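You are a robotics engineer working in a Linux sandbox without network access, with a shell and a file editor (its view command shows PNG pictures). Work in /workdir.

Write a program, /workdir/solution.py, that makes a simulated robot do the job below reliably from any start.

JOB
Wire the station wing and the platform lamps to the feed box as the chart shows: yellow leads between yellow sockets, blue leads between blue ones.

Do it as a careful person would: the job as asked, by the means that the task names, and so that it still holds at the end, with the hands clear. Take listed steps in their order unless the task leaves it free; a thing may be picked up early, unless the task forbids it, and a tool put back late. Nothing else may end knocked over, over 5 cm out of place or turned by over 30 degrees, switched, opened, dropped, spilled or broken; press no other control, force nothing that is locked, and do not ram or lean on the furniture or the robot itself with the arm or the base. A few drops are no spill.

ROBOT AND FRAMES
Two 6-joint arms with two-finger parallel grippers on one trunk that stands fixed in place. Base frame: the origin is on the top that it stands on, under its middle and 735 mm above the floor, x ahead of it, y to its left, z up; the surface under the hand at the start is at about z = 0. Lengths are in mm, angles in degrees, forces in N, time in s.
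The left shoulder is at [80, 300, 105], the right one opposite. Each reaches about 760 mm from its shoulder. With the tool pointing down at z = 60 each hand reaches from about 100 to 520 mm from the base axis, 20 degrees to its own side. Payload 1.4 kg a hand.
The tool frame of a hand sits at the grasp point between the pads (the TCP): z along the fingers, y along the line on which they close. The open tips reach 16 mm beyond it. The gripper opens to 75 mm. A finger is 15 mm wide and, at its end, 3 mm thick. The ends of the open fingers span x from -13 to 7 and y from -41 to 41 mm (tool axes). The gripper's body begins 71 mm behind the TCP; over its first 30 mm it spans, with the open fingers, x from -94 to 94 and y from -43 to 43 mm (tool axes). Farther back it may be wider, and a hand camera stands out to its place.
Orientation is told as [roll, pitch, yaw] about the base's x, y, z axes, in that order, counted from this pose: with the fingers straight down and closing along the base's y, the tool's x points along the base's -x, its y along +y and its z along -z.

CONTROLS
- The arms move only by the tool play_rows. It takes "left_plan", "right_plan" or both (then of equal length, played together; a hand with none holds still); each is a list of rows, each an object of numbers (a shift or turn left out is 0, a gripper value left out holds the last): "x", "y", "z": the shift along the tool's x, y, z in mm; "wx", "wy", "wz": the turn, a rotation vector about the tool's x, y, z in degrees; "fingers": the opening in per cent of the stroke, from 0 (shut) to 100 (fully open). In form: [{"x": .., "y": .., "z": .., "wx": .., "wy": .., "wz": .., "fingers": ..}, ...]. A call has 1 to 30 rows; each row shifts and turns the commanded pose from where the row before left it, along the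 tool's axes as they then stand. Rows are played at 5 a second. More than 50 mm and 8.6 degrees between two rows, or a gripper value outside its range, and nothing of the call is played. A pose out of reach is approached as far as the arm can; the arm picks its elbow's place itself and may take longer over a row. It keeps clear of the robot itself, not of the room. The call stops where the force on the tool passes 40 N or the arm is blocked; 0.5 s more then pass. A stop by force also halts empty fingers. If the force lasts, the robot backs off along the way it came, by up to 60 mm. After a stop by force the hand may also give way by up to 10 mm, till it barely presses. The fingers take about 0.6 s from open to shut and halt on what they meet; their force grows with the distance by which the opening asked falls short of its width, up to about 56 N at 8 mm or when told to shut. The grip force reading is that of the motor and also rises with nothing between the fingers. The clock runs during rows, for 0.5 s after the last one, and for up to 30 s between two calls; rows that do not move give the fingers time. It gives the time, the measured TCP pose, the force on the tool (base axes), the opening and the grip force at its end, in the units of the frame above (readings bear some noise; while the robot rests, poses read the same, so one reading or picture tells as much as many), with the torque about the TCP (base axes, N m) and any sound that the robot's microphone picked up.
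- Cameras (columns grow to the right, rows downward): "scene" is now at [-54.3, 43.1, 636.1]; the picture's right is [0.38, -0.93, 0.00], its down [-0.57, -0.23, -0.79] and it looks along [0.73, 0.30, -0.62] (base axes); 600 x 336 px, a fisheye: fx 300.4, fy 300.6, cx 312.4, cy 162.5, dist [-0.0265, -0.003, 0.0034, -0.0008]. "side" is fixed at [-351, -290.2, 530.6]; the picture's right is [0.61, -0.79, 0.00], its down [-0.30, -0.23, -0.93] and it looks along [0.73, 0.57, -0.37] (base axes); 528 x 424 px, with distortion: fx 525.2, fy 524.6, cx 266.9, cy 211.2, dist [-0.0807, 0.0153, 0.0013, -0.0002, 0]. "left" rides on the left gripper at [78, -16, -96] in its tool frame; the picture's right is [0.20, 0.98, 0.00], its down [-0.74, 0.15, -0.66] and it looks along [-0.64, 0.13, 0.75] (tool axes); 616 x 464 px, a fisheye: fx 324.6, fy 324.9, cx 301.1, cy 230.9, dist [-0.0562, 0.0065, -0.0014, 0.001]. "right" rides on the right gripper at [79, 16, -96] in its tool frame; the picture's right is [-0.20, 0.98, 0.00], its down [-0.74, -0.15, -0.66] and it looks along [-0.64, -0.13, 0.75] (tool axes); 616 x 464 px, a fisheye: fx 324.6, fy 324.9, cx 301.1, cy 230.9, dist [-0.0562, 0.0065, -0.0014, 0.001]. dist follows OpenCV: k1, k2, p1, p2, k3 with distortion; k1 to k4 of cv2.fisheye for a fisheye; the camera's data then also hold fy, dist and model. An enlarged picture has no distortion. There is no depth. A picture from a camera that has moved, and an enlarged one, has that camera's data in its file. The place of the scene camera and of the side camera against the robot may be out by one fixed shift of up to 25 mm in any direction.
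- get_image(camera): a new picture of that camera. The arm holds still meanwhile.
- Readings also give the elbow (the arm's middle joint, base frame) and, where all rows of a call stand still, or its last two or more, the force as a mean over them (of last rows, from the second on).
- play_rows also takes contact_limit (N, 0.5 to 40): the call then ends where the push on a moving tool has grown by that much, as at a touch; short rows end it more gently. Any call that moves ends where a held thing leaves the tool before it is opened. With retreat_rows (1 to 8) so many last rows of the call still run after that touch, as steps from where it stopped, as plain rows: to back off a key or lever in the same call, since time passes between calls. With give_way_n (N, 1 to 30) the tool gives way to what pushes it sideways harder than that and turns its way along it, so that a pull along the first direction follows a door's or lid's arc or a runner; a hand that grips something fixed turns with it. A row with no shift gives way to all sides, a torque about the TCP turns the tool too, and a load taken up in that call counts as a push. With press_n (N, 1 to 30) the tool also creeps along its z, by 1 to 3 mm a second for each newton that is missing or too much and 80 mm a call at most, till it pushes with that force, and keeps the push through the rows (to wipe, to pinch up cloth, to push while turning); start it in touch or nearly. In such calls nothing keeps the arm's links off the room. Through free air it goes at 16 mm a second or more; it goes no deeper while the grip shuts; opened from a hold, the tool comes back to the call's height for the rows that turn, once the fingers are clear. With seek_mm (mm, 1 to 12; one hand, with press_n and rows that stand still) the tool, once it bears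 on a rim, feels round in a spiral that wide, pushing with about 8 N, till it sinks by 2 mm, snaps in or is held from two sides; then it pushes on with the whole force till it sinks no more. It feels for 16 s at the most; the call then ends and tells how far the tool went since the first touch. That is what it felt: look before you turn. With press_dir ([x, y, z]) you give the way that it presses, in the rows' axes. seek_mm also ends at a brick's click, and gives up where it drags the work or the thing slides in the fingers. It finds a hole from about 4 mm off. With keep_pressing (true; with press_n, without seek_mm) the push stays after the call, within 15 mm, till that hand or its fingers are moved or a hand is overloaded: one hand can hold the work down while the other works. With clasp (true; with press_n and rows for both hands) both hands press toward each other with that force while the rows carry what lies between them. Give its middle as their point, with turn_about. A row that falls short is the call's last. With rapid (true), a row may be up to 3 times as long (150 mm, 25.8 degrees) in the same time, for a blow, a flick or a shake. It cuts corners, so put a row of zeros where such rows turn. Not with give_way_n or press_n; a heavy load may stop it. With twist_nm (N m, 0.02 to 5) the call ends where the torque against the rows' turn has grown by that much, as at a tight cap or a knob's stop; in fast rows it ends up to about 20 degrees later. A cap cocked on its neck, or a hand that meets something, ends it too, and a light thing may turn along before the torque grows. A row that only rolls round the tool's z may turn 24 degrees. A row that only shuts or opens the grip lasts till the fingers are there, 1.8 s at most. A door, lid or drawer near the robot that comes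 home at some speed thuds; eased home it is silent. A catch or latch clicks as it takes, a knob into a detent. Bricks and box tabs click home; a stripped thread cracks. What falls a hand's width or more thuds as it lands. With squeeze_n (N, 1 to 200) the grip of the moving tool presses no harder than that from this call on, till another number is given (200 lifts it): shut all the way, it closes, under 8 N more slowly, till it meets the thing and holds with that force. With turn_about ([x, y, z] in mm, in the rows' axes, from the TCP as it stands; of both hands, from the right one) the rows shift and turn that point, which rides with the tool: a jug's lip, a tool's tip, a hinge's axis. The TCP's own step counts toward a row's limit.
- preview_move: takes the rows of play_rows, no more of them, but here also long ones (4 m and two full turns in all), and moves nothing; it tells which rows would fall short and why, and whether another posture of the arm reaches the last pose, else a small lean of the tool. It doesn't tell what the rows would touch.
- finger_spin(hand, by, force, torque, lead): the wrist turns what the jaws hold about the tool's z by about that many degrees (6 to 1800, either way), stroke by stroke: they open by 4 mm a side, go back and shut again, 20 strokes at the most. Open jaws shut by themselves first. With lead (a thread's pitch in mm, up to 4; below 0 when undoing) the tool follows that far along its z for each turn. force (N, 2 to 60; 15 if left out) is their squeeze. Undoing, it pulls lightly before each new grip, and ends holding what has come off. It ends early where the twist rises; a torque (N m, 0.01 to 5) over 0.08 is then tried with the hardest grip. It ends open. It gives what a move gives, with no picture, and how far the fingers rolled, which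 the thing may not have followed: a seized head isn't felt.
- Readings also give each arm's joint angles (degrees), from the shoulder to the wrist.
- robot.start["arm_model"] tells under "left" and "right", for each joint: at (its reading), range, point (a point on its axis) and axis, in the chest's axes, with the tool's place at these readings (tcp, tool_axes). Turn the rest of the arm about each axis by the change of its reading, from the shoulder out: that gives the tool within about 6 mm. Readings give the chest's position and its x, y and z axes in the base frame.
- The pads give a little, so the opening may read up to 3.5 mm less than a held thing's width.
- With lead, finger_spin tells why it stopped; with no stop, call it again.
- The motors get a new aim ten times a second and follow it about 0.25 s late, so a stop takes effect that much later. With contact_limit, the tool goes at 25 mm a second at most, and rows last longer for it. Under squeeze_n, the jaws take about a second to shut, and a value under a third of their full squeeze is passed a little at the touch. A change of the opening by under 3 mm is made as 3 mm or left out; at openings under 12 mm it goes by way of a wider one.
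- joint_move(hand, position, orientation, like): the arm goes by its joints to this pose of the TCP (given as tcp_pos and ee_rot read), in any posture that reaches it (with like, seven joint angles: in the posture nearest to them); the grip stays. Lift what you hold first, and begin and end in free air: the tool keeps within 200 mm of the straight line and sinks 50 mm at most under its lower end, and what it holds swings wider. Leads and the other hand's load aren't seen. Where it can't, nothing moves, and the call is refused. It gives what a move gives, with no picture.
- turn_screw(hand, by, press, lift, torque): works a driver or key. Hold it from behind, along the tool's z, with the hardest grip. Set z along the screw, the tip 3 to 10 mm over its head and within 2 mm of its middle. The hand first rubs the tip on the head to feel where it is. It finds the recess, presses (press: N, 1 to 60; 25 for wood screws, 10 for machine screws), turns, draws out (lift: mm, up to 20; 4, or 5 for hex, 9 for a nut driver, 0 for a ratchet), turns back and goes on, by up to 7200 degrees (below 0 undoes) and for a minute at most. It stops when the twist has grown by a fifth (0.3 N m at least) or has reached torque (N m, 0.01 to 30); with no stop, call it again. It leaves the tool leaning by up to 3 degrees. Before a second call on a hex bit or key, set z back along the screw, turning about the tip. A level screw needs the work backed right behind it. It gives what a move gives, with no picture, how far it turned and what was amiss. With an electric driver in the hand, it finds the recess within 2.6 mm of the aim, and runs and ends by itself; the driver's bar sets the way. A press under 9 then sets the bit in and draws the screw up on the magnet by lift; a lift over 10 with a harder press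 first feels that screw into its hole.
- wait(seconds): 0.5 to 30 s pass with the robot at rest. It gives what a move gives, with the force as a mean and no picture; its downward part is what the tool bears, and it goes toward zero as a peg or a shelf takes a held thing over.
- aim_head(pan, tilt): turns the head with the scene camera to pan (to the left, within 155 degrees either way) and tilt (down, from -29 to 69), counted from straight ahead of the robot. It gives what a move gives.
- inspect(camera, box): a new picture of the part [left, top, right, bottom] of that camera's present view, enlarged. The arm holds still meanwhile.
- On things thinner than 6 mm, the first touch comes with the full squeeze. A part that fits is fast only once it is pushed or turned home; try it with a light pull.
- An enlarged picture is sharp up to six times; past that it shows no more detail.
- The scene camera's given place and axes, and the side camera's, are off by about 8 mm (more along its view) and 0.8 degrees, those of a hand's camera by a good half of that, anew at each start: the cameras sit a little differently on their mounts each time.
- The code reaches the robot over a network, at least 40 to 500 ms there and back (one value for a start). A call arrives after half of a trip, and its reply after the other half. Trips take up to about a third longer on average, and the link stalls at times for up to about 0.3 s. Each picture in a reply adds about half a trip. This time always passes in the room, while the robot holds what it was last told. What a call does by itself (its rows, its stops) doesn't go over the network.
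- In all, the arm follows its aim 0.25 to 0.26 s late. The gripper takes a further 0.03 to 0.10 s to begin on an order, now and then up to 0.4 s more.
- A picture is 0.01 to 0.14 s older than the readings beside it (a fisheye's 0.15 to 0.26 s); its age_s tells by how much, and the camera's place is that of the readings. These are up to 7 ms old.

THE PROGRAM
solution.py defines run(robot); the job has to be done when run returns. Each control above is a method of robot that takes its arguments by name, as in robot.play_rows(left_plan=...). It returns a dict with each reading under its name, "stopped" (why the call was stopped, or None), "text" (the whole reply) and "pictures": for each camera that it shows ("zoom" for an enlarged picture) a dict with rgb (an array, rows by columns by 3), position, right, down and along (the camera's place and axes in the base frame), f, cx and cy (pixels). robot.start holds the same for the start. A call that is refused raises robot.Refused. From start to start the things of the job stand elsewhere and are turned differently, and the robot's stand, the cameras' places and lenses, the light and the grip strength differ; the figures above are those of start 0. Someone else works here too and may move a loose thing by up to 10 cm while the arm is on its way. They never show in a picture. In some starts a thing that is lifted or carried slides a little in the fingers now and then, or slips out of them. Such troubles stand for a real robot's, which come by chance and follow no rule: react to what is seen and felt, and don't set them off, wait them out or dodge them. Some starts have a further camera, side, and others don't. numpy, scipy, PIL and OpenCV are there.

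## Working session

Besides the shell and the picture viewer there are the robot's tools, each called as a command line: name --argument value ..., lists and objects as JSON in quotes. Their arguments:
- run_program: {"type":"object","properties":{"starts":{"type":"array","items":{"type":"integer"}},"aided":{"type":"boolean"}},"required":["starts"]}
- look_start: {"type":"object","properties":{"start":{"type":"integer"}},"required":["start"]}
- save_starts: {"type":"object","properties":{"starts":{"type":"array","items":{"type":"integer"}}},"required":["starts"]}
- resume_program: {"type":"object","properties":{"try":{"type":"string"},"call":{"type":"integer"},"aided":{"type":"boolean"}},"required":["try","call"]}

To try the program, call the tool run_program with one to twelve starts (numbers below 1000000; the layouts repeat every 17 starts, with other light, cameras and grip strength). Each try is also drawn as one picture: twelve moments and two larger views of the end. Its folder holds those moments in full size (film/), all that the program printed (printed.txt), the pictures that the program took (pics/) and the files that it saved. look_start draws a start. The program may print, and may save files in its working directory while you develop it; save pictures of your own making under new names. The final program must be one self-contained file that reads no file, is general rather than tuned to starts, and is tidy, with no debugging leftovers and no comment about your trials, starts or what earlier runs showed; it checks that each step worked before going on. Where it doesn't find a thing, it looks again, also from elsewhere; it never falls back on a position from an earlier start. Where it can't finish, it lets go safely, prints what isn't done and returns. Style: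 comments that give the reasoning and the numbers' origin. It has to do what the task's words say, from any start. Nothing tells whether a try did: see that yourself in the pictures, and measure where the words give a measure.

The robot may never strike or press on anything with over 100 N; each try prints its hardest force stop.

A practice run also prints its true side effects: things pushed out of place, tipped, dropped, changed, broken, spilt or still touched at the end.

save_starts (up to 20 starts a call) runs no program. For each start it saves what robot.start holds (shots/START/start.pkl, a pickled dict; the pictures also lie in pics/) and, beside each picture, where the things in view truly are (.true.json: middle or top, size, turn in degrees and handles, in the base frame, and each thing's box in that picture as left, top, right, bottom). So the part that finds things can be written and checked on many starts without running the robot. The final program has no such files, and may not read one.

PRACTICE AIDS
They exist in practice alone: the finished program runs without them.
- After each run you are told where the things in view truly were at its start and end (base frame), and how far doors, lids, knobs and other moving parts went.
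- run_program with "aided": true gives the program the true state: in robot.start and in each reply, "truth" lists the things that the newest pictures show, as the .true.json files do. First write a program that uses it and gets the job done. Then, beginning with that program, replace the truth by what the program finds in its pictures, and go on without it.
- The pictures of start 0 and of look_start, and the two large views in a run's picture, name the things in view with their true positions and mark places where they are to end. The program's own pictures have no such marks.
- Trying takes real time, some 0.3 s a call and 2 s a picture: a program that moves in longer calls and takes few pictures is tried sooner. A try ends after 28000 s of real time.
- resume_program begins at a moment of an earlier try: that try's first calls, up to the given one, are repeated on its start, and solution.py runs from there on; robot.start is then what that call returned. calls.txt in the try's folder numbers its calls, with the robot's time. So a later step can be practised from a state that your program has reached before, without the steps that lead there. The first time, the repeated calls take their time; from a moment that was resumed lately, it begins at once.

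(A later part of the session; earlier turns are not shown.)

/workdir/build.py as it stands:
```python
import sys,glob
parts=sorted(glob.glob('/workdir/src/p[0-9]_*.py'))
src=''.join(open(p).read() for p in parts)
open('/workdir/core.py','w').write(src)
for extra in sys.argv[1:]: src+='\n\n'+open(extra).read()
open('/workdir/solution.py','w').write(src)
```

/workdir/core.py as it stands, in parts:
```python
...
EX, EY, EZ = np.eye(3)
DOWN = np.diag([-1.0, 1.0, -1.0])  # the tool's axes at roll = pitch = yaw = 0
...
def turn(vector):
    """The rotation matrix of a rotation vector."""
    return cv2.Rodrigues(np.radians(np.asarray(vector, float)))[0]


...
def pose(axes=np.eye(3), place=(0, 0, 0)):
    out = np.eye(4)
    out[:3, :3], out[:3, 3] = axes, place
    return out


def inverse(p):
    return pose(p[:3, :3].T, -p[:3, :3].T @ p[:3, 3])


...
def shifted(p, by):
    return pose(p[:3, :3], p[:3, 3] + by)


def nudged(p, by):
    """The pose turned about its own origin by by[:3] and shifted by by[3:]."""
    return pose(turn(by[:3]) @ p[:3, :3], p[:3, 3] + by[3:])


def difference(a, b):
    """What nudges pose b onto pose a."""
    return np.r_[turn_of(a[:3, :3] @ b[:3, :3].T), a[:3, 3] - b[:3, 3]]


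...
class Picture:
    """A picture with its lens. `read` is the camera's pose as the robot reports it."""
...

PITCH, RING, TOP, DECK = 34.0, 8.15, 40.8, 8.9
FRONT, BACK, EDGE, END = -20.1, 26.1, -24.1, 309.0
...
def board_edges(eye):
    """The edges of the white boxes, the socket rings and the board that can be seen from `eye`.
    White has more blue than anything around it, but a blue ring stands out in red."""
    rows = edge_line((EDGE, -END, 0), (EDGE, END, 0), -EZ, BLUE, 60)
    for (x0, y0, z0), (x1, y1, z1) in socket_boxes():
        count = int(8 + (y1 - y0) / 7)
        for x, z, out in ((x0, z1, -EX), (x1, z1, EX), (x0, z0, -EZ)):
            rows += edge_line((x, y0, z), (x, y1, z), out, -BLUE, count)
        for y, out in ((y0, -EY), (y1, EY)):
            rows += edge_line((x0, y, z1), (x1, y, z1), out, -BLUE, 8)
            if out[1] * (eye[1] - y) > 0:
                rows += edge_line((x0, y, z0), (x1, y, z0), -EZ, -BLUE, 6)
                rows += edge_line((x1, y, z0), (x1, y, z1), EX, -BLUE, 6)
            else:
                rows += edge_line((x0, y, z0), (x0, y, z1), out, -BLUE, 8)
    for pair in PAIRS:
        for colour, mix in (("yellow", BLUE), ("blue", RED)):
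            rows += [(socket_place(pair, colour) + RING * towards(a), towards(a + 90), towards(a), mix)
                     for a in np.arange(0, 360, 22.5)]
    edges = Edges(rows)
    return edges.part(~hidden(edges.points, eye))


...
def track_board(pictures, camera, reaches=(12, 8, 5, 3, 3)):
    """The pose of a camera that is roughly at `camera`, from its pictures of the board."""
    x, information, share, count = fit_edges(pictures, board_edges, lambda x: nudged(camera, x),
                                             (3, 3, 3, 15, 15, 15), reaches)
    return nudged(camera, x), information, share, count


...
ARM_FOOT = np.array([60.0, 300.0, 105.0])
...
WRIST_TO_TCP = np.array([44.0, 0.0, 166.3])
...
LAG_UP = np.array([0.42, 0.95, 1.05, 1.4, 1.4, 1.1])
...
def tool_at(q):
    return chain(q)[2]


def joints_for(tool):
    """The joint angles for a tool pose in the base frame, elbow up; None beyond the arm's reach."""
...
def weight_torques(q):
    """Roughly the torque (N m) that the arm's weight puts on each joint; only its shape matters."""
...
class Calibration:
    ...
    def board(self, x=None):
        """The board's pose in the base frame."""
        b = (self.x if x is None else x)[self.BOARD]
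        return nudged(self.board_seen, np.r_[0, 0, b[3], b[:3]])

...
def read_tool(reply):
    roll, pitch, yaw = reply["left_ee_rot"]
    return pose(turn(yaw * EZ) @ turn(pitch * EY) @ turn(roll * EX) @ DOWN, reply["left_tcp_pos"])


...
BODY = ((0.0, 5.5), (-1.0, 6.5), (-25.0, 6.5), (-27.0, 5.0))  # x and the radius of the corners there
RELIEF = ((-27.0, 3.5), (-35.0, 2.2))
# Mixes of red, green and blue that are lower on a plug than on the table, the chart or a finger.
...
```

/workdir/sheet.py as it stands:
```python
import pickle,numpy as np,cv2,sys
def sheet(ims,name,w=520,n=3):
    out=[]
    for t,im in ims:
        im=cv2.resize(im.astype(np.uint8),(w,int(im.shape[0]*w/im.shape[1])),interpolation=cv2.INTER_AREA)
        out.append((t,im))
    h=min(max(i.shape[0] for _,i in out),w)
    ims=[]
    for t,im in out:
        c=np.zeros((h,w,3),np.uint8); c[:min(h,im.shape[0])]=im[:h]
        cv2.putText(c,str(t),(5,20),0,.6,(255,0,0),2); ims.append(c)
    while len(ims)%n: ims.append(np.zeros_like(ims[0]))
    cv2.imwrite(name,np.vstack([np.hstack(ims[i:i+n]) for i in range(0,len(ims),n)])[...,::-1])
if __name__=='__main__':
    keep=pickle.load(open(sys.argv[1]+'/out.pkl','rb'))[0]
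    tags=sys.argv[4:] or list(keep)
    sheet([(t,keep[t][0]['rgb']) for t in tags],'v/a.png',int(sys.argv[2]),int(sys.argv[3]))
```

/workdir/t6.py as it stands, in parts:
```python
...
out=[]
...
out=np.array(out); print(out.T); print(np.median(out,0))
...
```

```bash
cd /workdir && sed -i 's/34.0, 8.15, 40.8, 8.9/34.0, 8.15, 40.0, 8.05/; s/rows = edge_line((EDGE, -END, 0), (EDGE, END, 0), -EZ, BLUE, 60)/rows = edge_line((EDGE, -END, -0.8), (EDGE, END, -0.8), -EZ, BLUE, 60)  # with its shadow/' src/p2_board.py && sed -i 's/^BODY = .*/BODY = ((0.0, 5.4), (-1.0, 6.43), (-25.0, 6.43), (-27.0, 4.93))  # x and the radius of the corners there/; s/(-35.0, 2.2)/(-35.0, 2.3)/' src/p4_plug.py && python3 build.py && cat > t11.py <<'E'
import pickle,sys; sys.path.insert(0,'src')
from core import *
np.set_printoptions(precision=2,suppress=True,linewidth=200)
D={0:[],7:[]}
for s in (0,7):
    o,zz,bt,bR=pickle.load(open(f'runs/006_start{s}/out.pkl','rb')); res=pickle.load(open(f'cal{s}.pkl','rb'))[0]
    for (r,z,cmd),c in zip(o,res):
        if c[4]>.7 and c[5]>200:
            p=Picture(z['pictures']['left']); cam,info,share,n=track_board([p],pose(c[2],c[3]),(8,5,3,3,3)); q=joints_for(read_tool(r))
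            if share>.7: D[s].append((q,np.clip((cmd-q)/LAG_UP,-1,1),cam,info,inverse(read_tool(r))@p.read))
keep=pickle.load(open('runs/010_start7/out.pkl','rb'))[0]
for i,(q,dr) in enumerate(keep['q']):
    p=Picture(keep[f'w{i}'][0]); cam,info,share,n=track_board([p],shifted(keep[f'w{i}'][1],(0,0,-.8)),(5,3,3))
    if share>.7: D[7].append((q,dr,cam,info,inverse(tool_at(q))@p.read))
pickle.dump(D,open('views.pkl','wb')); print({k:len(v) for k,v in D.items()})
E
python3 t11.py; cat > t12.py <<'E'
import pickle; from core import *
from scipy.optimize import least_squares
np.set_printoptions(precision=2,suppress=True,linewidth=200)
D=pickle.load(open('views.pkl','rb'))
def fk(q,L,base):
    links = (((0, 0, 0), -EZ, 0), ((20+L[0], L[1], 0), EY, 0), ((0, 0, 264+L[2]), EY, 90),((245+L[3], 0, 60), EY, 90), ((L[4], 0, -74+L[5]), EX, 90), ((L[6], L[7], 0), EZ, 0))
    frame,place=turn([base[0],base[1],0]),ARM_FOOT
    for angle,(offset,axis,zero) in zip(q,links):
        place=place+frame@offset; frame=frame@turn(axis*(angle-zero))
    return pose(frame@DOWN,place+frame@DOWN@WRIST_TO_TCP)
G=dict(zero=6,mount=6,board=4,sag=6,play=6,gain=6,link=8,base=2,gsign=6,s1=6,c1=6)
def fit(s,use,B0):
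    V=D[s]; M=V[0][4]; W=[weight_torques(v[0]) for v in V]
    S=[np.linalg.cholesky(np.linalg.inv(np.linalg.inv(v[3])+np.diag([.05,.05,.05,.3,.3,.3])**2)).T for v in V]
    def un(x):
        p={k:np.zeros(n) for k,n in G.items()}; i=0
        for k in use: p[k]=x[i:i+G[k]]; i+=G[k]
        return p
    def res(x,raw=False):
        p=un(x); B=inverse(nudged(B0,np.r_[0,0,p['board'][3],p['board'][:3]])); m=nudged(M,p['mount']); o=[]
        for (q,dr,cam,info,_),w,sq in zip(V,W,S):
            e=p['zero']+p['sag']*w-p['play']*dr+p['gain']*(q-[0,0,90,45,90,0])/100+p['gsign']*np.tanh(w/.15)+p['s1']*np.sin(np.radians(q))+p['c1']*np.cos(np.radians(q))
            d=difference(B@fk(q+e,p['link'],p['base'])@m,cam); o.append(d if raw else sq@d)
        return np.array(o) if raw else np.r_[np.ravel(o),x*.1]
    r=least_squares(res,np.zeros(sum(G[k] for k in use)),loss='soft_l1',max_nfev=12); p=un(r.x)
    print(s,round(r.cost),res(r.x,True).std(0),*[f'\n     {k} {p[k]}' for k in use])
if __name__=='__main__':
    B7=pose(turn(-.26*EZ),(410.9,79.6,0))
    for use in (['zero','mount','board','sag','play'],['zero','mount','sag','play'],['zero','mount','board','sag','play','gain'],['zero','mount','board','sag','play','link','base'],['zero','mount','board','sag','play','gsign']): fit(7,use,B7)
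E
time python3 t12.py
```

```text
{0: 33, 7: 46}
7 254 [0.2  0.28 0.16 1.28 0.85 0.7 ] 
     zero [ 0.61 -0.98  0.4  -3.71 -0.88 -2.01] 
     mount [-0.17  0.48 -0.57  1.77  0.98  1.05] 
     board [ 9.3  -5.59 -0.19 -0.87] 
     sag [ 0.    0.1   0.02  0.35 -0.07 -0.02] 
     play [0.19 0.1  0.08 0.07 0.28 0.16]
7 604 [0.31 0.47 0.16 1.74 2.76 1.68] 
     zero [ 0.65 -3.5   5.24 -4.01 -1.08 -1.3 ] 
     mount [-0.34  0.44 -0.7   0.67  0.84 -2.8 ] 
     sag [ 0.    0.22 -0.41  0.48  1.63 -6.74] 
     play [0.15 0.   0.01 0.19 0.02 0.25]
7 198 [0.18 0.23 0.19 0.88 0.72 0.68] 
     zero [ 0.65 -1.07  1.43 -2.87 -0.78 -1.99] 
     mount [-0.09  0.3  -0.8   2.13  1.03  1.58] 
     board [ 8.44 -5.06  0.14 -0.8 ] 
     sag [-0.    0.09 -0.15 -0.26  0.05  0.03] 
     play [ 0.18 -0.03  0.05  0.21  0.21  0.21] 
     gain [ 0.3  -0.66 -0.7  -1.9   0.18 -0.1 ]
7 205 [0.21 0.22 0.16 0.9  1.12 0.68] 
     zero [ 0.63 -0.12  0.91 -4.06 -1.07 -2.  ] 
     mount [-0.11  0.35 -0.83  2.18  1.04 -0.31] 
     board [ 8.4  -5.04  0.56 -0.76] 
     sag [-0.    0.04 -0.14  0.42  0.04 -0.02] 
     play [0.18 0.07 0.03 0.08 0.17 0.22] 
     link [-1.42 -0.87 -0.86 -1.41 -0.93 -1.04 -0.93  0.49] 
     base [ 0.38 -0.45]
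7 290 [0.27 0.27 0.23 1.26 0.76 0.66] 
     zero [ 0.61 -0.16  0.39 -3.52 -0.91 -2.07] 
     mount [-0.3   0.34 -0.64  2.1   1.    0.94] 
     board [10.2  -6.15  0.11 -0.93] 
     sag [ 0.    0.06 -0.12  0.24 -0.13 -0.02] 
     play [0.21 0.01 0.05 0.22 0.16 0.18] 
     gsign [-0.   -0.16  0.39  0.09 -0.12 -0.12]
real	0m8.692s
user	0m11.872s
sys	0m0.072s
```

```bash
cd /workdir && cat > t13.py <<'E'
from t12 import *
B7=pose(turn(-.26*EZ),(410.9,79.6,0)); B0=pose(turn(-45*EZ),(489,191,0))
for s,B in ((7,B7),(0,B0)):
  for use in (['zero','mount','board','sag','play'],['zero','mount','board','sag','play','s1','c1']): fit(s,use,B)
im=np.full((800,1500,3),255,np.uint8)
V=D[7]; B=nudged(B7,np.r_[0,0,-.87,9.3,-5.6,-.2]); m=nudged(V[0][4],np.array([-.17,.48,-.57,1.77,.98,1.05]))
E=np.array([joints_for(B@v[2]@inverse(m))-v[0] for v in V]); Q=np.array([v[0] for v in V]); W=np.array([weight_torques(q) for q in Q]); Dr=np.array([v[1] for v in V])
E-=E.mean(0); print(E.std(0))
for j in range(6):
    for r,X in enumerate((Q,W,Dr)):
        x=X[:,j]; x=(x-x.min())/(np.ptp(x)+1e-9)
        cv2.rectangle(im,(j*250,r*260),(j*250+245,r*260+255),(0,0,0)); cv2.putText(im,f'J{j+1} {X[:,j].min():.1f}..{X[:,j].max():.1f}',(j*250+5,r*260+15),0,.45,(0,0,0))
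        for a,b,d in zip(x,E[:,j],Dr[:,j]): cv2.circle(im,(int(j*250+10+a*225),int(r*260+128-b*120)),3,(255,0,0) if d>0 else (0,0,255),-1)
cv2.imwrite('v/a.png',im)
E
python3 t13.py
```

```text
7 254 [0.2  0.28 0.16 1.28 0.85 0.7 ] 
     zero [ 0.61 -0.98  0.4  -3.71 -0.88 -2.01] 
     mount [-0.17  0.48 -0.57  1.77  0.98  1.05] 
     board [ 9.3  -5.59 -0.19 -0.87] 
     sag [ 0.    0.1   0.02  0.35 -0.07 -0.02] 
     play [0.19 0.1  0.08 0.07 0.28 0.16]
7 229 [0.17 0.29 0.21 1.16 0.97 0.85] 
     zero [ 0.45 -1.14  1.08 -3.38 -0.79 -1.86] 
     mount [ 0.06  0.34 -0.74  1.86  0.98  0.48] 
     board [ 6.7  -4.    0.47 -0.8 ] 
     sag [ 0.    0.07 -0.05 -0.32  0.04  0.04] 
     play [0.18 0.01 0.06 0.18 0.13 0.12] 
     s1 [ 0.37  0.19  0.41 -0.67 -0.03 -0.07] 
     c1 [ 0.07 -0.32  0.18  0.87  0.19 -0.28]
0 142 [0.22 0.87 0.08 2.89 0.64 0.56] 
     zero [ 0.8  -0.74  0.41 -1.31  1.82  0.55] 
     mount [-0.12 -0.   -0.97  5.04 -0.43 -2.54] 
     board [ 4.04 -0.89  3.61 -0.18] 
     sag [-0.    0.04 -0.06  0.36  0.14  0.05] 
     play [0.16 0.1  0.05 0.04 0.1  0.03]
0 240 [0.27 1.09 0.19 3.89 2.15 1.52] 
     zero [ 0.44 -0.79 -0.05 -0.89  1.    0.66] 
     mount [-0.04  0.61 -0.72  1.11 -0.11 -0.1 ] 
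     board [ 0.31  0.04  0.21 -0.46] 
     sag [-0.   -0.02  0.31  0.19  0.17 -0.  ] 
     play [0.18 0.07 0.08 0.07 0.15 0.07] 
     s1 [ 0.3   0.55 -0.09 -0.66  0.92 -0.18] 
     c1 [ 0.3  -0.9   0.39 -0.16  0.47 -0.48]
[0.28 0.25 0.4  0.39 0.4  0.33]
```

View /workdir/v/a.png

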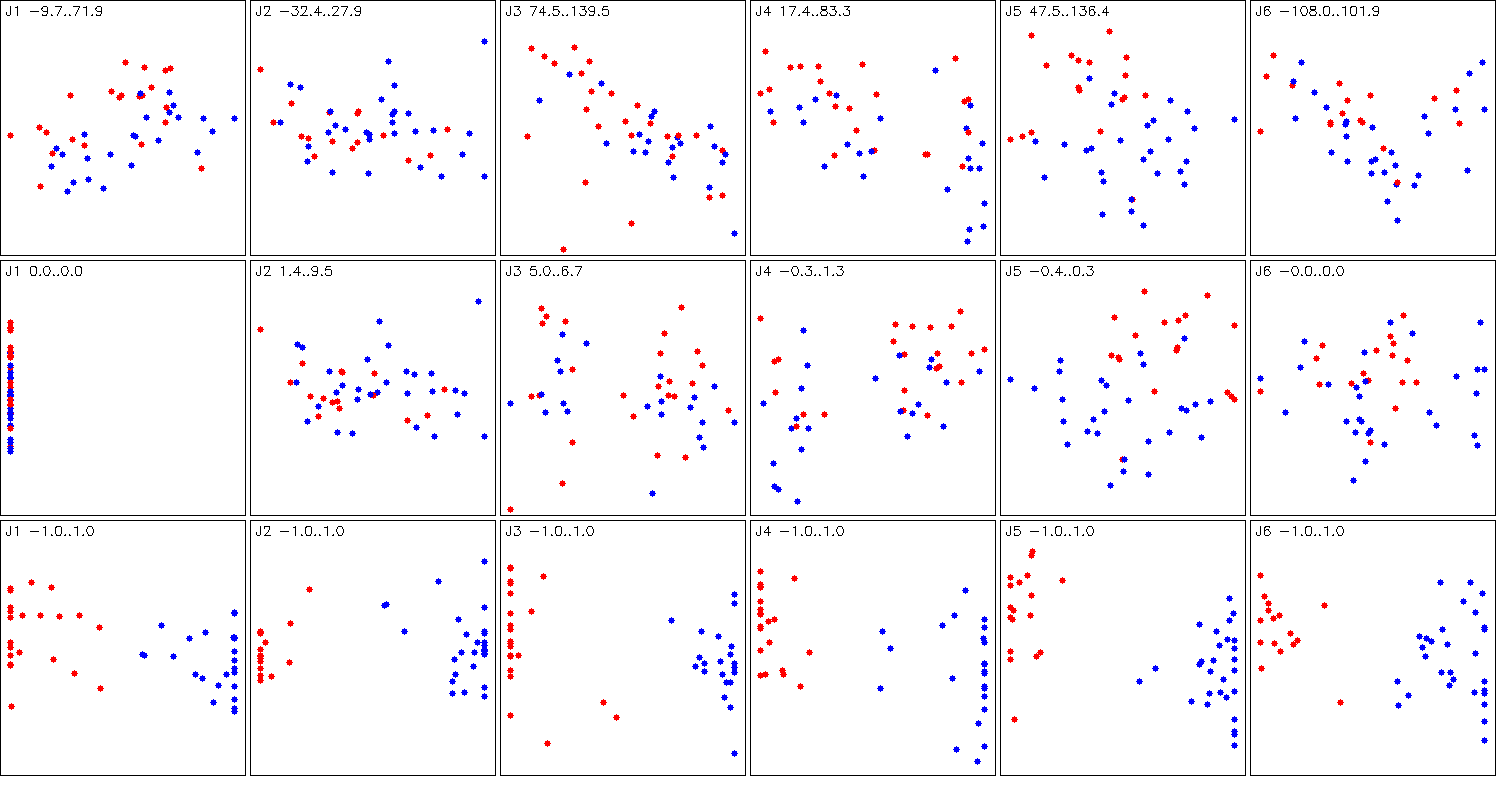

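```bash
cd /workdir && sed -i "s/s1=6,c1=6)/s1=6,c1=6,s2=6,c2=6,s3=6,c3=6)/; s/+p\['c1'\]\*np.cos(np.radians(q))/+p['c1']*np.cos(np.radians(q))+p['s2']*np.sin(np.radians(2*q))+p['c2']*np.cos(np.radians(2*q))+p['s3']*np.sin(np.radians(3*q))+p['c3']*np.cos(np.radians(3*q))/; s/x\*.1\]/x*pw]/; s/^    def un(x):/    pw=np.concatenate([np.full(G[k],2. if k[1] in '123' or k=='sag' else .1) for k in use])\n    def un(x):/; s/loss='soft_l1',max_nfev=12/loss='cauchy',f_scale=2,max_nfev=25/; s/res(r.x,True).std(0)/1.48*np.median(abs(res(r.x,True)),0)/" t12.py && cat > t13.py <<'E'
from t12 import *
B7=pose(turn(-.26*EZ),(410.9,79.6,0)); B0=pose(turn(-45*EZ),(489,191,0))
b=['zero','mount','board','sag','play']
for use in (b,b+['s2','c2'],b+['s3','c3'],b+['s1','c1','s2','c2'],b+['s2','c2','gsign']): fit(7,use,B7)
fit(0,b+['s2','c2'],B0)
E
python3 t13.py
```

```text
7 180 [0.16 0.52 0.12 1.39 0.6  1.14] 
     zero [ 0.62 -0.61  0.77 -4.49 -0.79 -2.01] 
     mount [-0.05  0.36 -0.82  2.35  1.01  3.11] 
     board [10.57 -5.3  -6.14 -0.7 ] 
     sag [0.   0.08 0.07 0.25 0.5  0.01] 
     play [0.18 0.02 0.06 0.18 0.23 0.19]
7 163 [0.17 0.43 0.13 1.19 0.64 0.85] 
     zero [ 0.63 -1.22  1.39 -4.22 -0.76 -2.03] 
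     mount [-0.05  0.33 -0.85  2.29  1.04  2.75] 
     board [ 9.82 -5.03 -4.53 -0.73] 
     sag [ 0.    0.11 -0.01  0.05 -0.29  0.01] 
     play [0.18 0.02 0.05 0.18 0.23 0.17] 
     s2 [ 0.08 -0.18  0.18  0.1   0.24 -0.06] 
     c2 [-0.01  0.2   0.07  0.25  0.   -0.1 ]
7 168 [0.18 0.49 0.16 1.41 0.69 0.92] 
     zero [ 0.62 -1.09  1.42 -4.47 -0.75 -2.  ] 
     mount [-0.08  0.31 -0.8   2.37  0.99  3.12] 
     board [10.14 -5.15 -5.75 -0.71] 
     sag [-0.    0.12 -0.01  0.28 -0.26  0.  ] 
     play [0.18 0.02 0.06 0.19 0.24 0.2 ] 
     s3 [ 0.04 -0.15  0.05  0.06  0.05 -0.01] 
     c3 [-0.02  0.18 -0.13 -0.01 -0.2  -0.06]
7 162 [0.19 0.45 0.13 1.15 0.69 0.86] 
     zero [ 0.61 -1.23  1.36 -4.13 -0.78 -2.02] 
     mount [-0.06  0.31 -0.84  2.36  1.03  2.81] 
     board [ 9.89 -5.06 -4.26 -0.73] 
     sag [-0.    0.11 -0.02  0.03 -0.22  0.01] 
     play [0.17 0.02 0.05 0.17 0.24 0.18] 
     s1 [-0.21 -0.13  0.04 -0.27  0.04  0.03] 
     c1 [ 0.15  0.04  0.12  0.33 -0.11 -0.01] 
     s2 [ 0.13 -0.13  0.14  0.07  0.29 -0.07] 
     c2 [-0.13  0.19  0.1   0.04  0.03 -0.1 ]
7 162 [0.17 0.45 0.13 1.13 0.76 0.83] 
     zero [ 0.62 -0.63  0.73 -4.14 -0.77 -2.03] 
     mount [-0.06  0.32 -0.84  2.36  1.03  2.82] 
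     board [ 9.75 -5.   -4.57 -0.74] 
     sag [-0.    0.11 -0.02 -0.05 -0.22  0.  ] 
     play [0.18 0.01 0.04 0.17 0.24 0.17] 
     s2 [ 0.09 -0.21  0.19  0.04  0.19 -0.06] 
     c2 [-0.01  0.18  0.07  0.28  0.   -0.1 ] 
     gsign [-0.   -0.63  0.73  0.08  0.03  3.85]
0 93 [0.15 0.3  0.1  0.87 0.54 0.75] 
     zero [ 0.82 -1.34  1.46 -1.85  1.72  0.59] 
     mount [-0.09  0.14 -0.86  4.96 -0.45 -1.58] 
     board [ 2.92 -0.58  1.31 -0.25] 
     sag [-0.    0.08 -0.12  0.53  0.06 -0.  ] 
     play [0.18 0.04 0.01 0.04 0.09 0.03] 
     s2 [ 0.1  -0.11 -0.04  0.07  0.14  0.01] 
     c2 [-0.05  0.05  0.05 -0.21 -0.22 -0.08]
```

```bash
cd /workdir && sed -i "s/^    print(s,round/    if show:\n        for v,d,w in zip(V,res(r.x,True),W): print(v[0].round(0),d,np.sqrt(np.diag(np.linalg.inv(v[3])))[1].round(2),v[1][1:4].round(1))\n    print(s,round/; s/def fit(s,use,B0)/def fit(s,use,B0,show=False)/" t12.py && cat > t13.py <<'E'
from t12 import *
B7=pose(turn(-.26*EZ),(410.9,79.6,0))
fit(7,['zero','mount','board','sag','play'],B7,True)
E
python3 t13.py | head -48 | sed 's/\. / /g; s/  */ /g'
```

```text
[ 11 -13 115 52 95 11.] [ 0.05 0.16 0.2 1 -0.47 0.7 ] 0.32 [-1 0.9 -1 ]
[ 6 -13 115 51 100 20.] [ 0.1 0.54 0.44 0.88 -0.17 0.88] 0.33 [ 0.8 0.9 -0.8]
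[ 1 -21 121 44 96 7.] [ 0.23 0.29 0.05 0.54 -0.48 0.97] 0.36 [-1 1 -1.]
[ 19 -19 123 39 95 8.] [0.08 0.29 0.06 0.55 0.13 1.03] 0.29 [ 0.9 0.7 -1 ]
[ 17 -14 120 43 83 -13.] [ 0.04 0.33 -0.1 0.13 -0.18 0.88] 0.28 [ 0.8 -1 1 ]
[ 36 -10 115 38 79 -14.] [-0.25 0.46 -0.2 0.65 -0.48 0.98] 0.3 [ 1 -1 -1.]
[ 30 -4 108 47 75 -27.] [-0.01 0.45 -0.03 1.09 0.33 0.59] 0.31 [ 0.9 -1 1 ]
[ 40 4 104 46 74 -27.] [-0.14 0.59 -0.11 1.62 0.41 0.8 ] 0.27 [ 1 -1 -1.]
[ 39 4 100 50 72 -34.] [-0.17 0.49 0.01 1.78 1.07 0.33] 0.31 [ 0.3 -1 1 ]
[ 32 -6 120 19 56 -27.] [-0.36 0.36 -0.1 1.38 0.4 0.43] 0.34 [-1 1 -1.]
[ 12 -14 122 30 58 -31.] [-0.09 0.4 0.05 0.24 0.57 0.14] 0.35 [-1 0.9 1 ]
[ 4 -24 132 29 61 -27.] [-0.04 0.19 -0.03 -0.03 -0.1 0.6 ] 0.27 [-0.7 1 -1 ]
[-10 -24 132 34 48 -42.] [ 0.05 0.12 0.05 -0.17 -0.27 0.73] 0.29 [ 0.1 -0.1 1 ]
[ 13 -29 136 20 84 -4.] [0.04 0.28 0.11 0.09 0.05 0.99] 0.28 [-1 0.9 -1 ]
[ 24 -27 136 20 85 -4.] [-0.04 0.29 -0.03 -0.37 -0.33 1.01] 0.27 [ 1 -1 0.1]
[ 48 3 111 21 89 -1.] [-0.15 0.67 -0.12 0.83 0.57 1.12] 0.28 [ 0.8 -1 -0.9]
[48 7 98 36 87 -5.] [-0.2 0.58 -0.09 2.55 0.99 1.29] 0.31 [ 1 -0.8 1 ]
[47 9 95 48 88 -3.] [-0.11 0.5 0.01 2.17 0.28 1.15] 0.28 [ 1 -1 1.]
[ 51 14 93 39 104 20.] [-0.17 0.57 0.21 1.92 -0.26 1.59] 0.27 [ 1 -1 -1.]
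[ 47 -19 132 17 115 20.] [-0.32 0.24 0.36 1.35 -0.19 1.79] 0.27 [-1 1 -1.]
[ 37 18 83 82 93 -57.] [ 0.04 0.54 -0.26 2.99 0.83 0.23] 0.32 [-1 0.4 0.1]
[ 44 -6 114 79 110 -77.] [-0.29 0.39 -0.07 1.79 0.82 0.73] 0.37 [-1 1 -0.9]
[ 60 0 109 77 111 -77.] [-0.31 0.76 -0.11 2.33 0.72 0.25] 0.37 [ 0.8 -0.9 -0.9]
[ 49 3 97 79 94 -95.] [-0.12 0.63 -0.08 2.61 -0.04 0.19] 0.39 [ 0.9 -1 1 ]
[ 38 4 96 79 92 -102.] [-0.07 0.23 -0.05 1.67 0.54 -0.18] 0.35 [ 0.1 -0.2 0.6]
[ 72 28 80 83 121 -70.] [-0.15 0.66 -0.27 3.05 0.57 1.48] 0.4 [ 1 -1 1.]
[38 13 92 77 79 88.] [-0.28 0.46 -0.1 1.91 0.52 1.85] 0.38 [-1 1 -0.6]
[ 1 1 102 78 80 78.] [ 0.18 0.29 0.05 0.49 -0.8 -0 ] 0.39 [-1 1 0.7]
[ 5 -8 110 78 84 86.] [ 0.26 0.22 0.11 0.81 -0.57 -0.31] 0.49 [-1 0.7 0.2]
[ 7 -3 112 79 62 76.] [-0.1 0.34 0.03 0.81 -0.67 1 ] 0.4 [ 0.7 1 -0.6]
[ 9 16 87 83 78 55.] [ 0.08 0.61 -0.03 1.1 -0.32 0.25] 0.29 [ 1 -1 1.]
[ 34 2 110 69 100 -108.] [-0.21 0.01 0.1 -0.45 0.66 -0.42] 0.32 [ 0.6 -0.7 0.8]
[ 35 -3 116 66 75 -75.] [ 0 0.46 -0.17 0.79 -0.16 1.44] 0.33 [ 0.7 0.7 -0.8]
[ 17 -32 139 47 56 -46.] [ 0.16 -0.24 -0.19 -0.45 1.18 -0.2 ] 0.37 [-0.6 1 -1 ]
[ 13 -22 136 34 52 -42.] [ 0.1 0.15 -0.01 -1.27 0.08 0.44] 0.31 [ 1 -1 -1.]
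[ 19 -14 122 53 69 -42.] [-0.18 0.16 -0.04 0.22 -0.11 0.71] 0.28 [ 1 -1 1.]
[ 27 22 84 79 91 -28.] [-0.03 0.71 -0.2 1.35 0.34 0.96] 0.27 [ 0.7 -0.7 0.8]
[ 58 -18 137 26 103 15.] [ 0.05 0.26 -0.05 0.18 0.35 0.4 ] 0.35 [-0.9 0.9 -1 ]
[ 47 -12 128 29 106 19.] [-0.18 -0.03 0.02 0.42 -0.12 0.99] 0.27 [ 1 -1 1.]
[ 38 -20 133 40 116 37.] [-0.21 -0.12 0.06 0.61 -0.8 0.66] 0.3 [0.7 0.6 0.7]
[ 60 -3 123 35 117 40.] [-0.08 0.04 -0.1 -1.08 -0.33 0.26] 0.3 [ 1 -1 -1.]
[42 28 74 78 93 46.] [-0.02 0.47 0.02 1.97 -0.45 1.08] 0.3 [ 1 -1 0.9]
[ 31 7 101 66 102 50.] [-0.06 0.48 0.05 1.26 0.69 1.18] 0.32 [-1 1 -0.9]
[ 27 11 97 72 101 74.] [ 0.04 0.31 -0.12 1.23 0.34 0.63] 0.26 [ 1 -1 1.]
[ 50 24 81 83 118 100.] [ 0.03 0.58 -0.3 0.59 0.58 1.25] 0.3 [ 1 -1 0.9]
[ 64 -6 124 75 136 102.] [-0.35 0.33 -0.04 0.22 -0.37 1.2 ] 0.34 [-0.7 0.7 -0.7]
7 180 [0.16 0.52 0.12 1.39 0.6 1.14] 
 zero [ 0.62 -0.61 0.77 -4.49 -0.79 -2.01] 
```

```bash
cd /workdir && sed -i "s/np.r_\[0,0,p\['board'\]\[3\]/np.r_[p['tilt'],p['board'][3]/; s/base=2,/base=2,tilt=2,/" t12.py && cat > t13.py <<'E'
from t12 import *
B7=pose(turn(-.26*EZ),(410.9,79.6,0)); B0=pose(turn(-45*EZ),(489,191,0))
b=['zero','mount','board','tilt','sag','play']
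for use in (b,b+['s2','c2'],b+['s1','c1'],b+['gsign']): fit(7,use,B7)
fit(0,b,B0)
E
python3 t13.py
```

```text
7 130 [0.13 0.15 0.13 0.58 0.49 0.33] 
     zero [ 0.49  0.02  0.58 -4.3  -0.99 -1.9 ] 
     mount [-0.11  0.34 -0.86  2.43  0.97  3.36] 
     board [10.24 -5.25 -7.75 -0.5 ] 
     tilt [-0.08  0.75] 
     sag [-0.    0.04  0.05  0.31  0.73  0.02] 
     play [0.18 0.03 0.03 0.16 0.2  0.18]
7 117 [0.1  0.13 0.11 0.44 0.48 0.36] 
     zero [ 0.47  0.24  0.73 -4.65 -0.92 -1.9 ] 
     mount [-0.1   0.35 -0.89  2.19  1.01  3.31] 
     board [10.49 -5.35 -8.71 -0.46] 
     tilt [-0.12  0.8 ] 
     sag [-0.    0.03  0.05  0.4  -0.4   0.02] 
     play [0.18 0.03 0.03 0.16 0.2  0.19] 
     s2 [-0.01 -0.03  0.02  0.07  0.34 -0.07] 
     c2 [ 0.03 -0.13 -0.05 -0.08  0.13  0.01]
7 121 [0.1  0.14 0.12 0.45 0.49 0.32] 
     zero [ 0.5   0.69  0.4  -4.75 -0.53 -1.91] 
     mount [-0.1   0.31 -0.88  2.3   1.    3.63] 
     board [10.58 -5.37 -8.89 -0.48] 
     tilt [-0.08  0.81] 
     sag [ 0.   -0.01  0.1   0.29 -0.12  0.02] 
     play [0.18 0.02 0.03 0.17 0.2  0.19] 
     s1 [-0.08  0.22  0.03  0.22 -0.49 -0.01] 
     c1 [ 0.03 -0.29  0.14  0.27  0.49  0.02]
7 125 [0.11 0.15 0.13 0.58 0.5  0.35] 
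     zero [ 0.48  0.06  0.31 -4.36 -1.01 -1.89] 
     mount [-0.12  0.31 -0.86  2.54  0.95  3.6 ] 
     board [10.36 -5.3  -8.48 -0.49] 
     tilt [-0.07  0.77] 
     sag [ 0.    0.04  0.04  0.25 -0.06  0.  ] 
     play [0.18 0.02 0.03 0.16 0.21 0.18] 
     gsign [-0.    0.06  0.31  0.06  0.2   5.04]
0 63 [0.07 0.13 0.06 0.55 0.34 0.34] 
     zero [ 0.67  0.23  0.17 -1.27  1.7   0.53] 
     mount [-0.09  0.07 -0.95  5.06 -0.39 -0.95] 
     board [ 3.28 -0.7  -4.18 -0.16] 
     tilt [-0.08  0.86] 
     sag [ 0.    0.05 -0.05  0.37  0.72 -0.  ] 
     play [0.18 0.05 0.03 0.06 0.09 0.01]
```

```bash
cd /workdir
cat t6.py; python3 - <<'E'
import pickle,numpy as np
from sheet import sheet
ims=[]
for s in (0,7):
    o,zz,bt,bR=pickle.load(open(f'/workdir/runs/006_start{s}/out.pkl','rb'))
    for z in zz:
        print([type(a) for a in z], z[0]['left_gripper_width'] if isinstance(z[0],dict) else z[0])
E
```

```text
import sys; sys.path.insert(0,'src')
from devlib import *
from scipy.optimize import least_squares
def tip(c,guess,rad):
    g=cv2.GaussianBlur(c.rgb.astype(np.float32).max(2),(0,0),.8); H,W=g.shape
    yy,xx=np.mgrid[:H,:W]; near=np.hypot(xx-guess[0],yy-guess[1])<rad
    lo=np.percentile(g[near],8); hi=np.percentile(g[near],70); m=(g<(lo+hi)/2)&near
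    m=cv2.morphologyEx(m.astype(np.uint8),cv2.MORPH_OPEN,np.ones((2,2) if rad<60 else (9,9)))
    n,l,st,_=cv2.connectedComponentsWithStats(m); k=1+st[1:,4].argmax(); y,x=np.nonzero(l==k)
    s=y-.2*x; e=s<s.min()+rad/28; u=x[e].mean(); return np.array([u,s.min()+.2*u-.5])
out=[]
for i in range(17):
    s=pickle.load(open(f'shots/{i}/start.pkl','rb')); c=Cam(s['pictures']['left']); p,R=pose_of(s)
    d=[R.T@c.rays(tip(c,c.proj(p+R@[7,y,5]),30)) for y in (-39,39)]; t=R.T@(c.t-p)
    r=least_squares(lambda x:np.r_[unit(x+[0,-38.8,0]-t)-d[0],unit(x+[0,38.8,0]-t)-d[1]],[7,0,5.]); out.append(np.r_[r.x,np.abs(r.fun).max()*130])
out=np.array(out); print(out.T); print(np.median(out,0))
for s in (0,7):
    o,zz,bt,bR=pickle.load(open(f'runs/006_start{s}/out.pkl','rb')); r0=o[-1][0]; p,R=pose_of(r0); cs=[Cam(z['pictures']['zoom']) for z in zz]
    g={0:[(235,172),(672-462,208),(1168-924,156)],7:[(220,628-462),(676-462,666-462),(1164-924,612-462)]}[s]
    d=[R.T@c.rays(tip(c,np.array(u)*4/3,80)) for c,u in zip(cs,g)]; t=R.T@(cs[0].t-p)
    r=least_squares(lambda x:np.r_[unit(x+[0,-38.8,0]-t)-d[0],unit(x+[0,38.8,0]-t)-d[1],unit(x-t)-d[2]],[7,0,5.]); print(s,r.x,r.fun*130)Traceback (most recent call last):
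  File "<stdin>", line 7, in <module>
KeyError: 0
```

```bash
cd /workdir && python3 - <<'E'
import pickle,numpy as np,cv2
from sheet import sheet
keep=pickle.load(open('runs/010_start7/out.pkl','rb'))[0]
ims=[(t,keep[t][0]['rgb']) for t in keep if t[0]=='z' and t.endswith('_0')][:2]
for t,im in ims: print(t,im[308,308],im[300,300],im[20,20])
for s in (0,7):
    d=pickle.load(open(f'runs/005_start{s}/out.pkl','rb')); print(type(d),d.keys() if isinstance(d,dict) else len(d))
for s in (1,2,3,5,6,9,11,12,13,16):
    st=pickle.load(open(f'shots/{s}/start.pkl','rb')); ims.append((s,st['pictures']['left']['rgb']))
sheet(ims,'v/a.png',380,4)
E
```

```text
z1_0 [62 56 39] [73 69 53] [150 141 114]
z3_0 [155 148 123] [167 158 130] [180 173 145]
<class 'dict'> dict_keys(['truth', 'wide', 'tiles', 'plugs', 'chart'])
<class 'dict'> dict_keys(['truth', 'wide', 'tiles', 'plugs', 'chart'])
```

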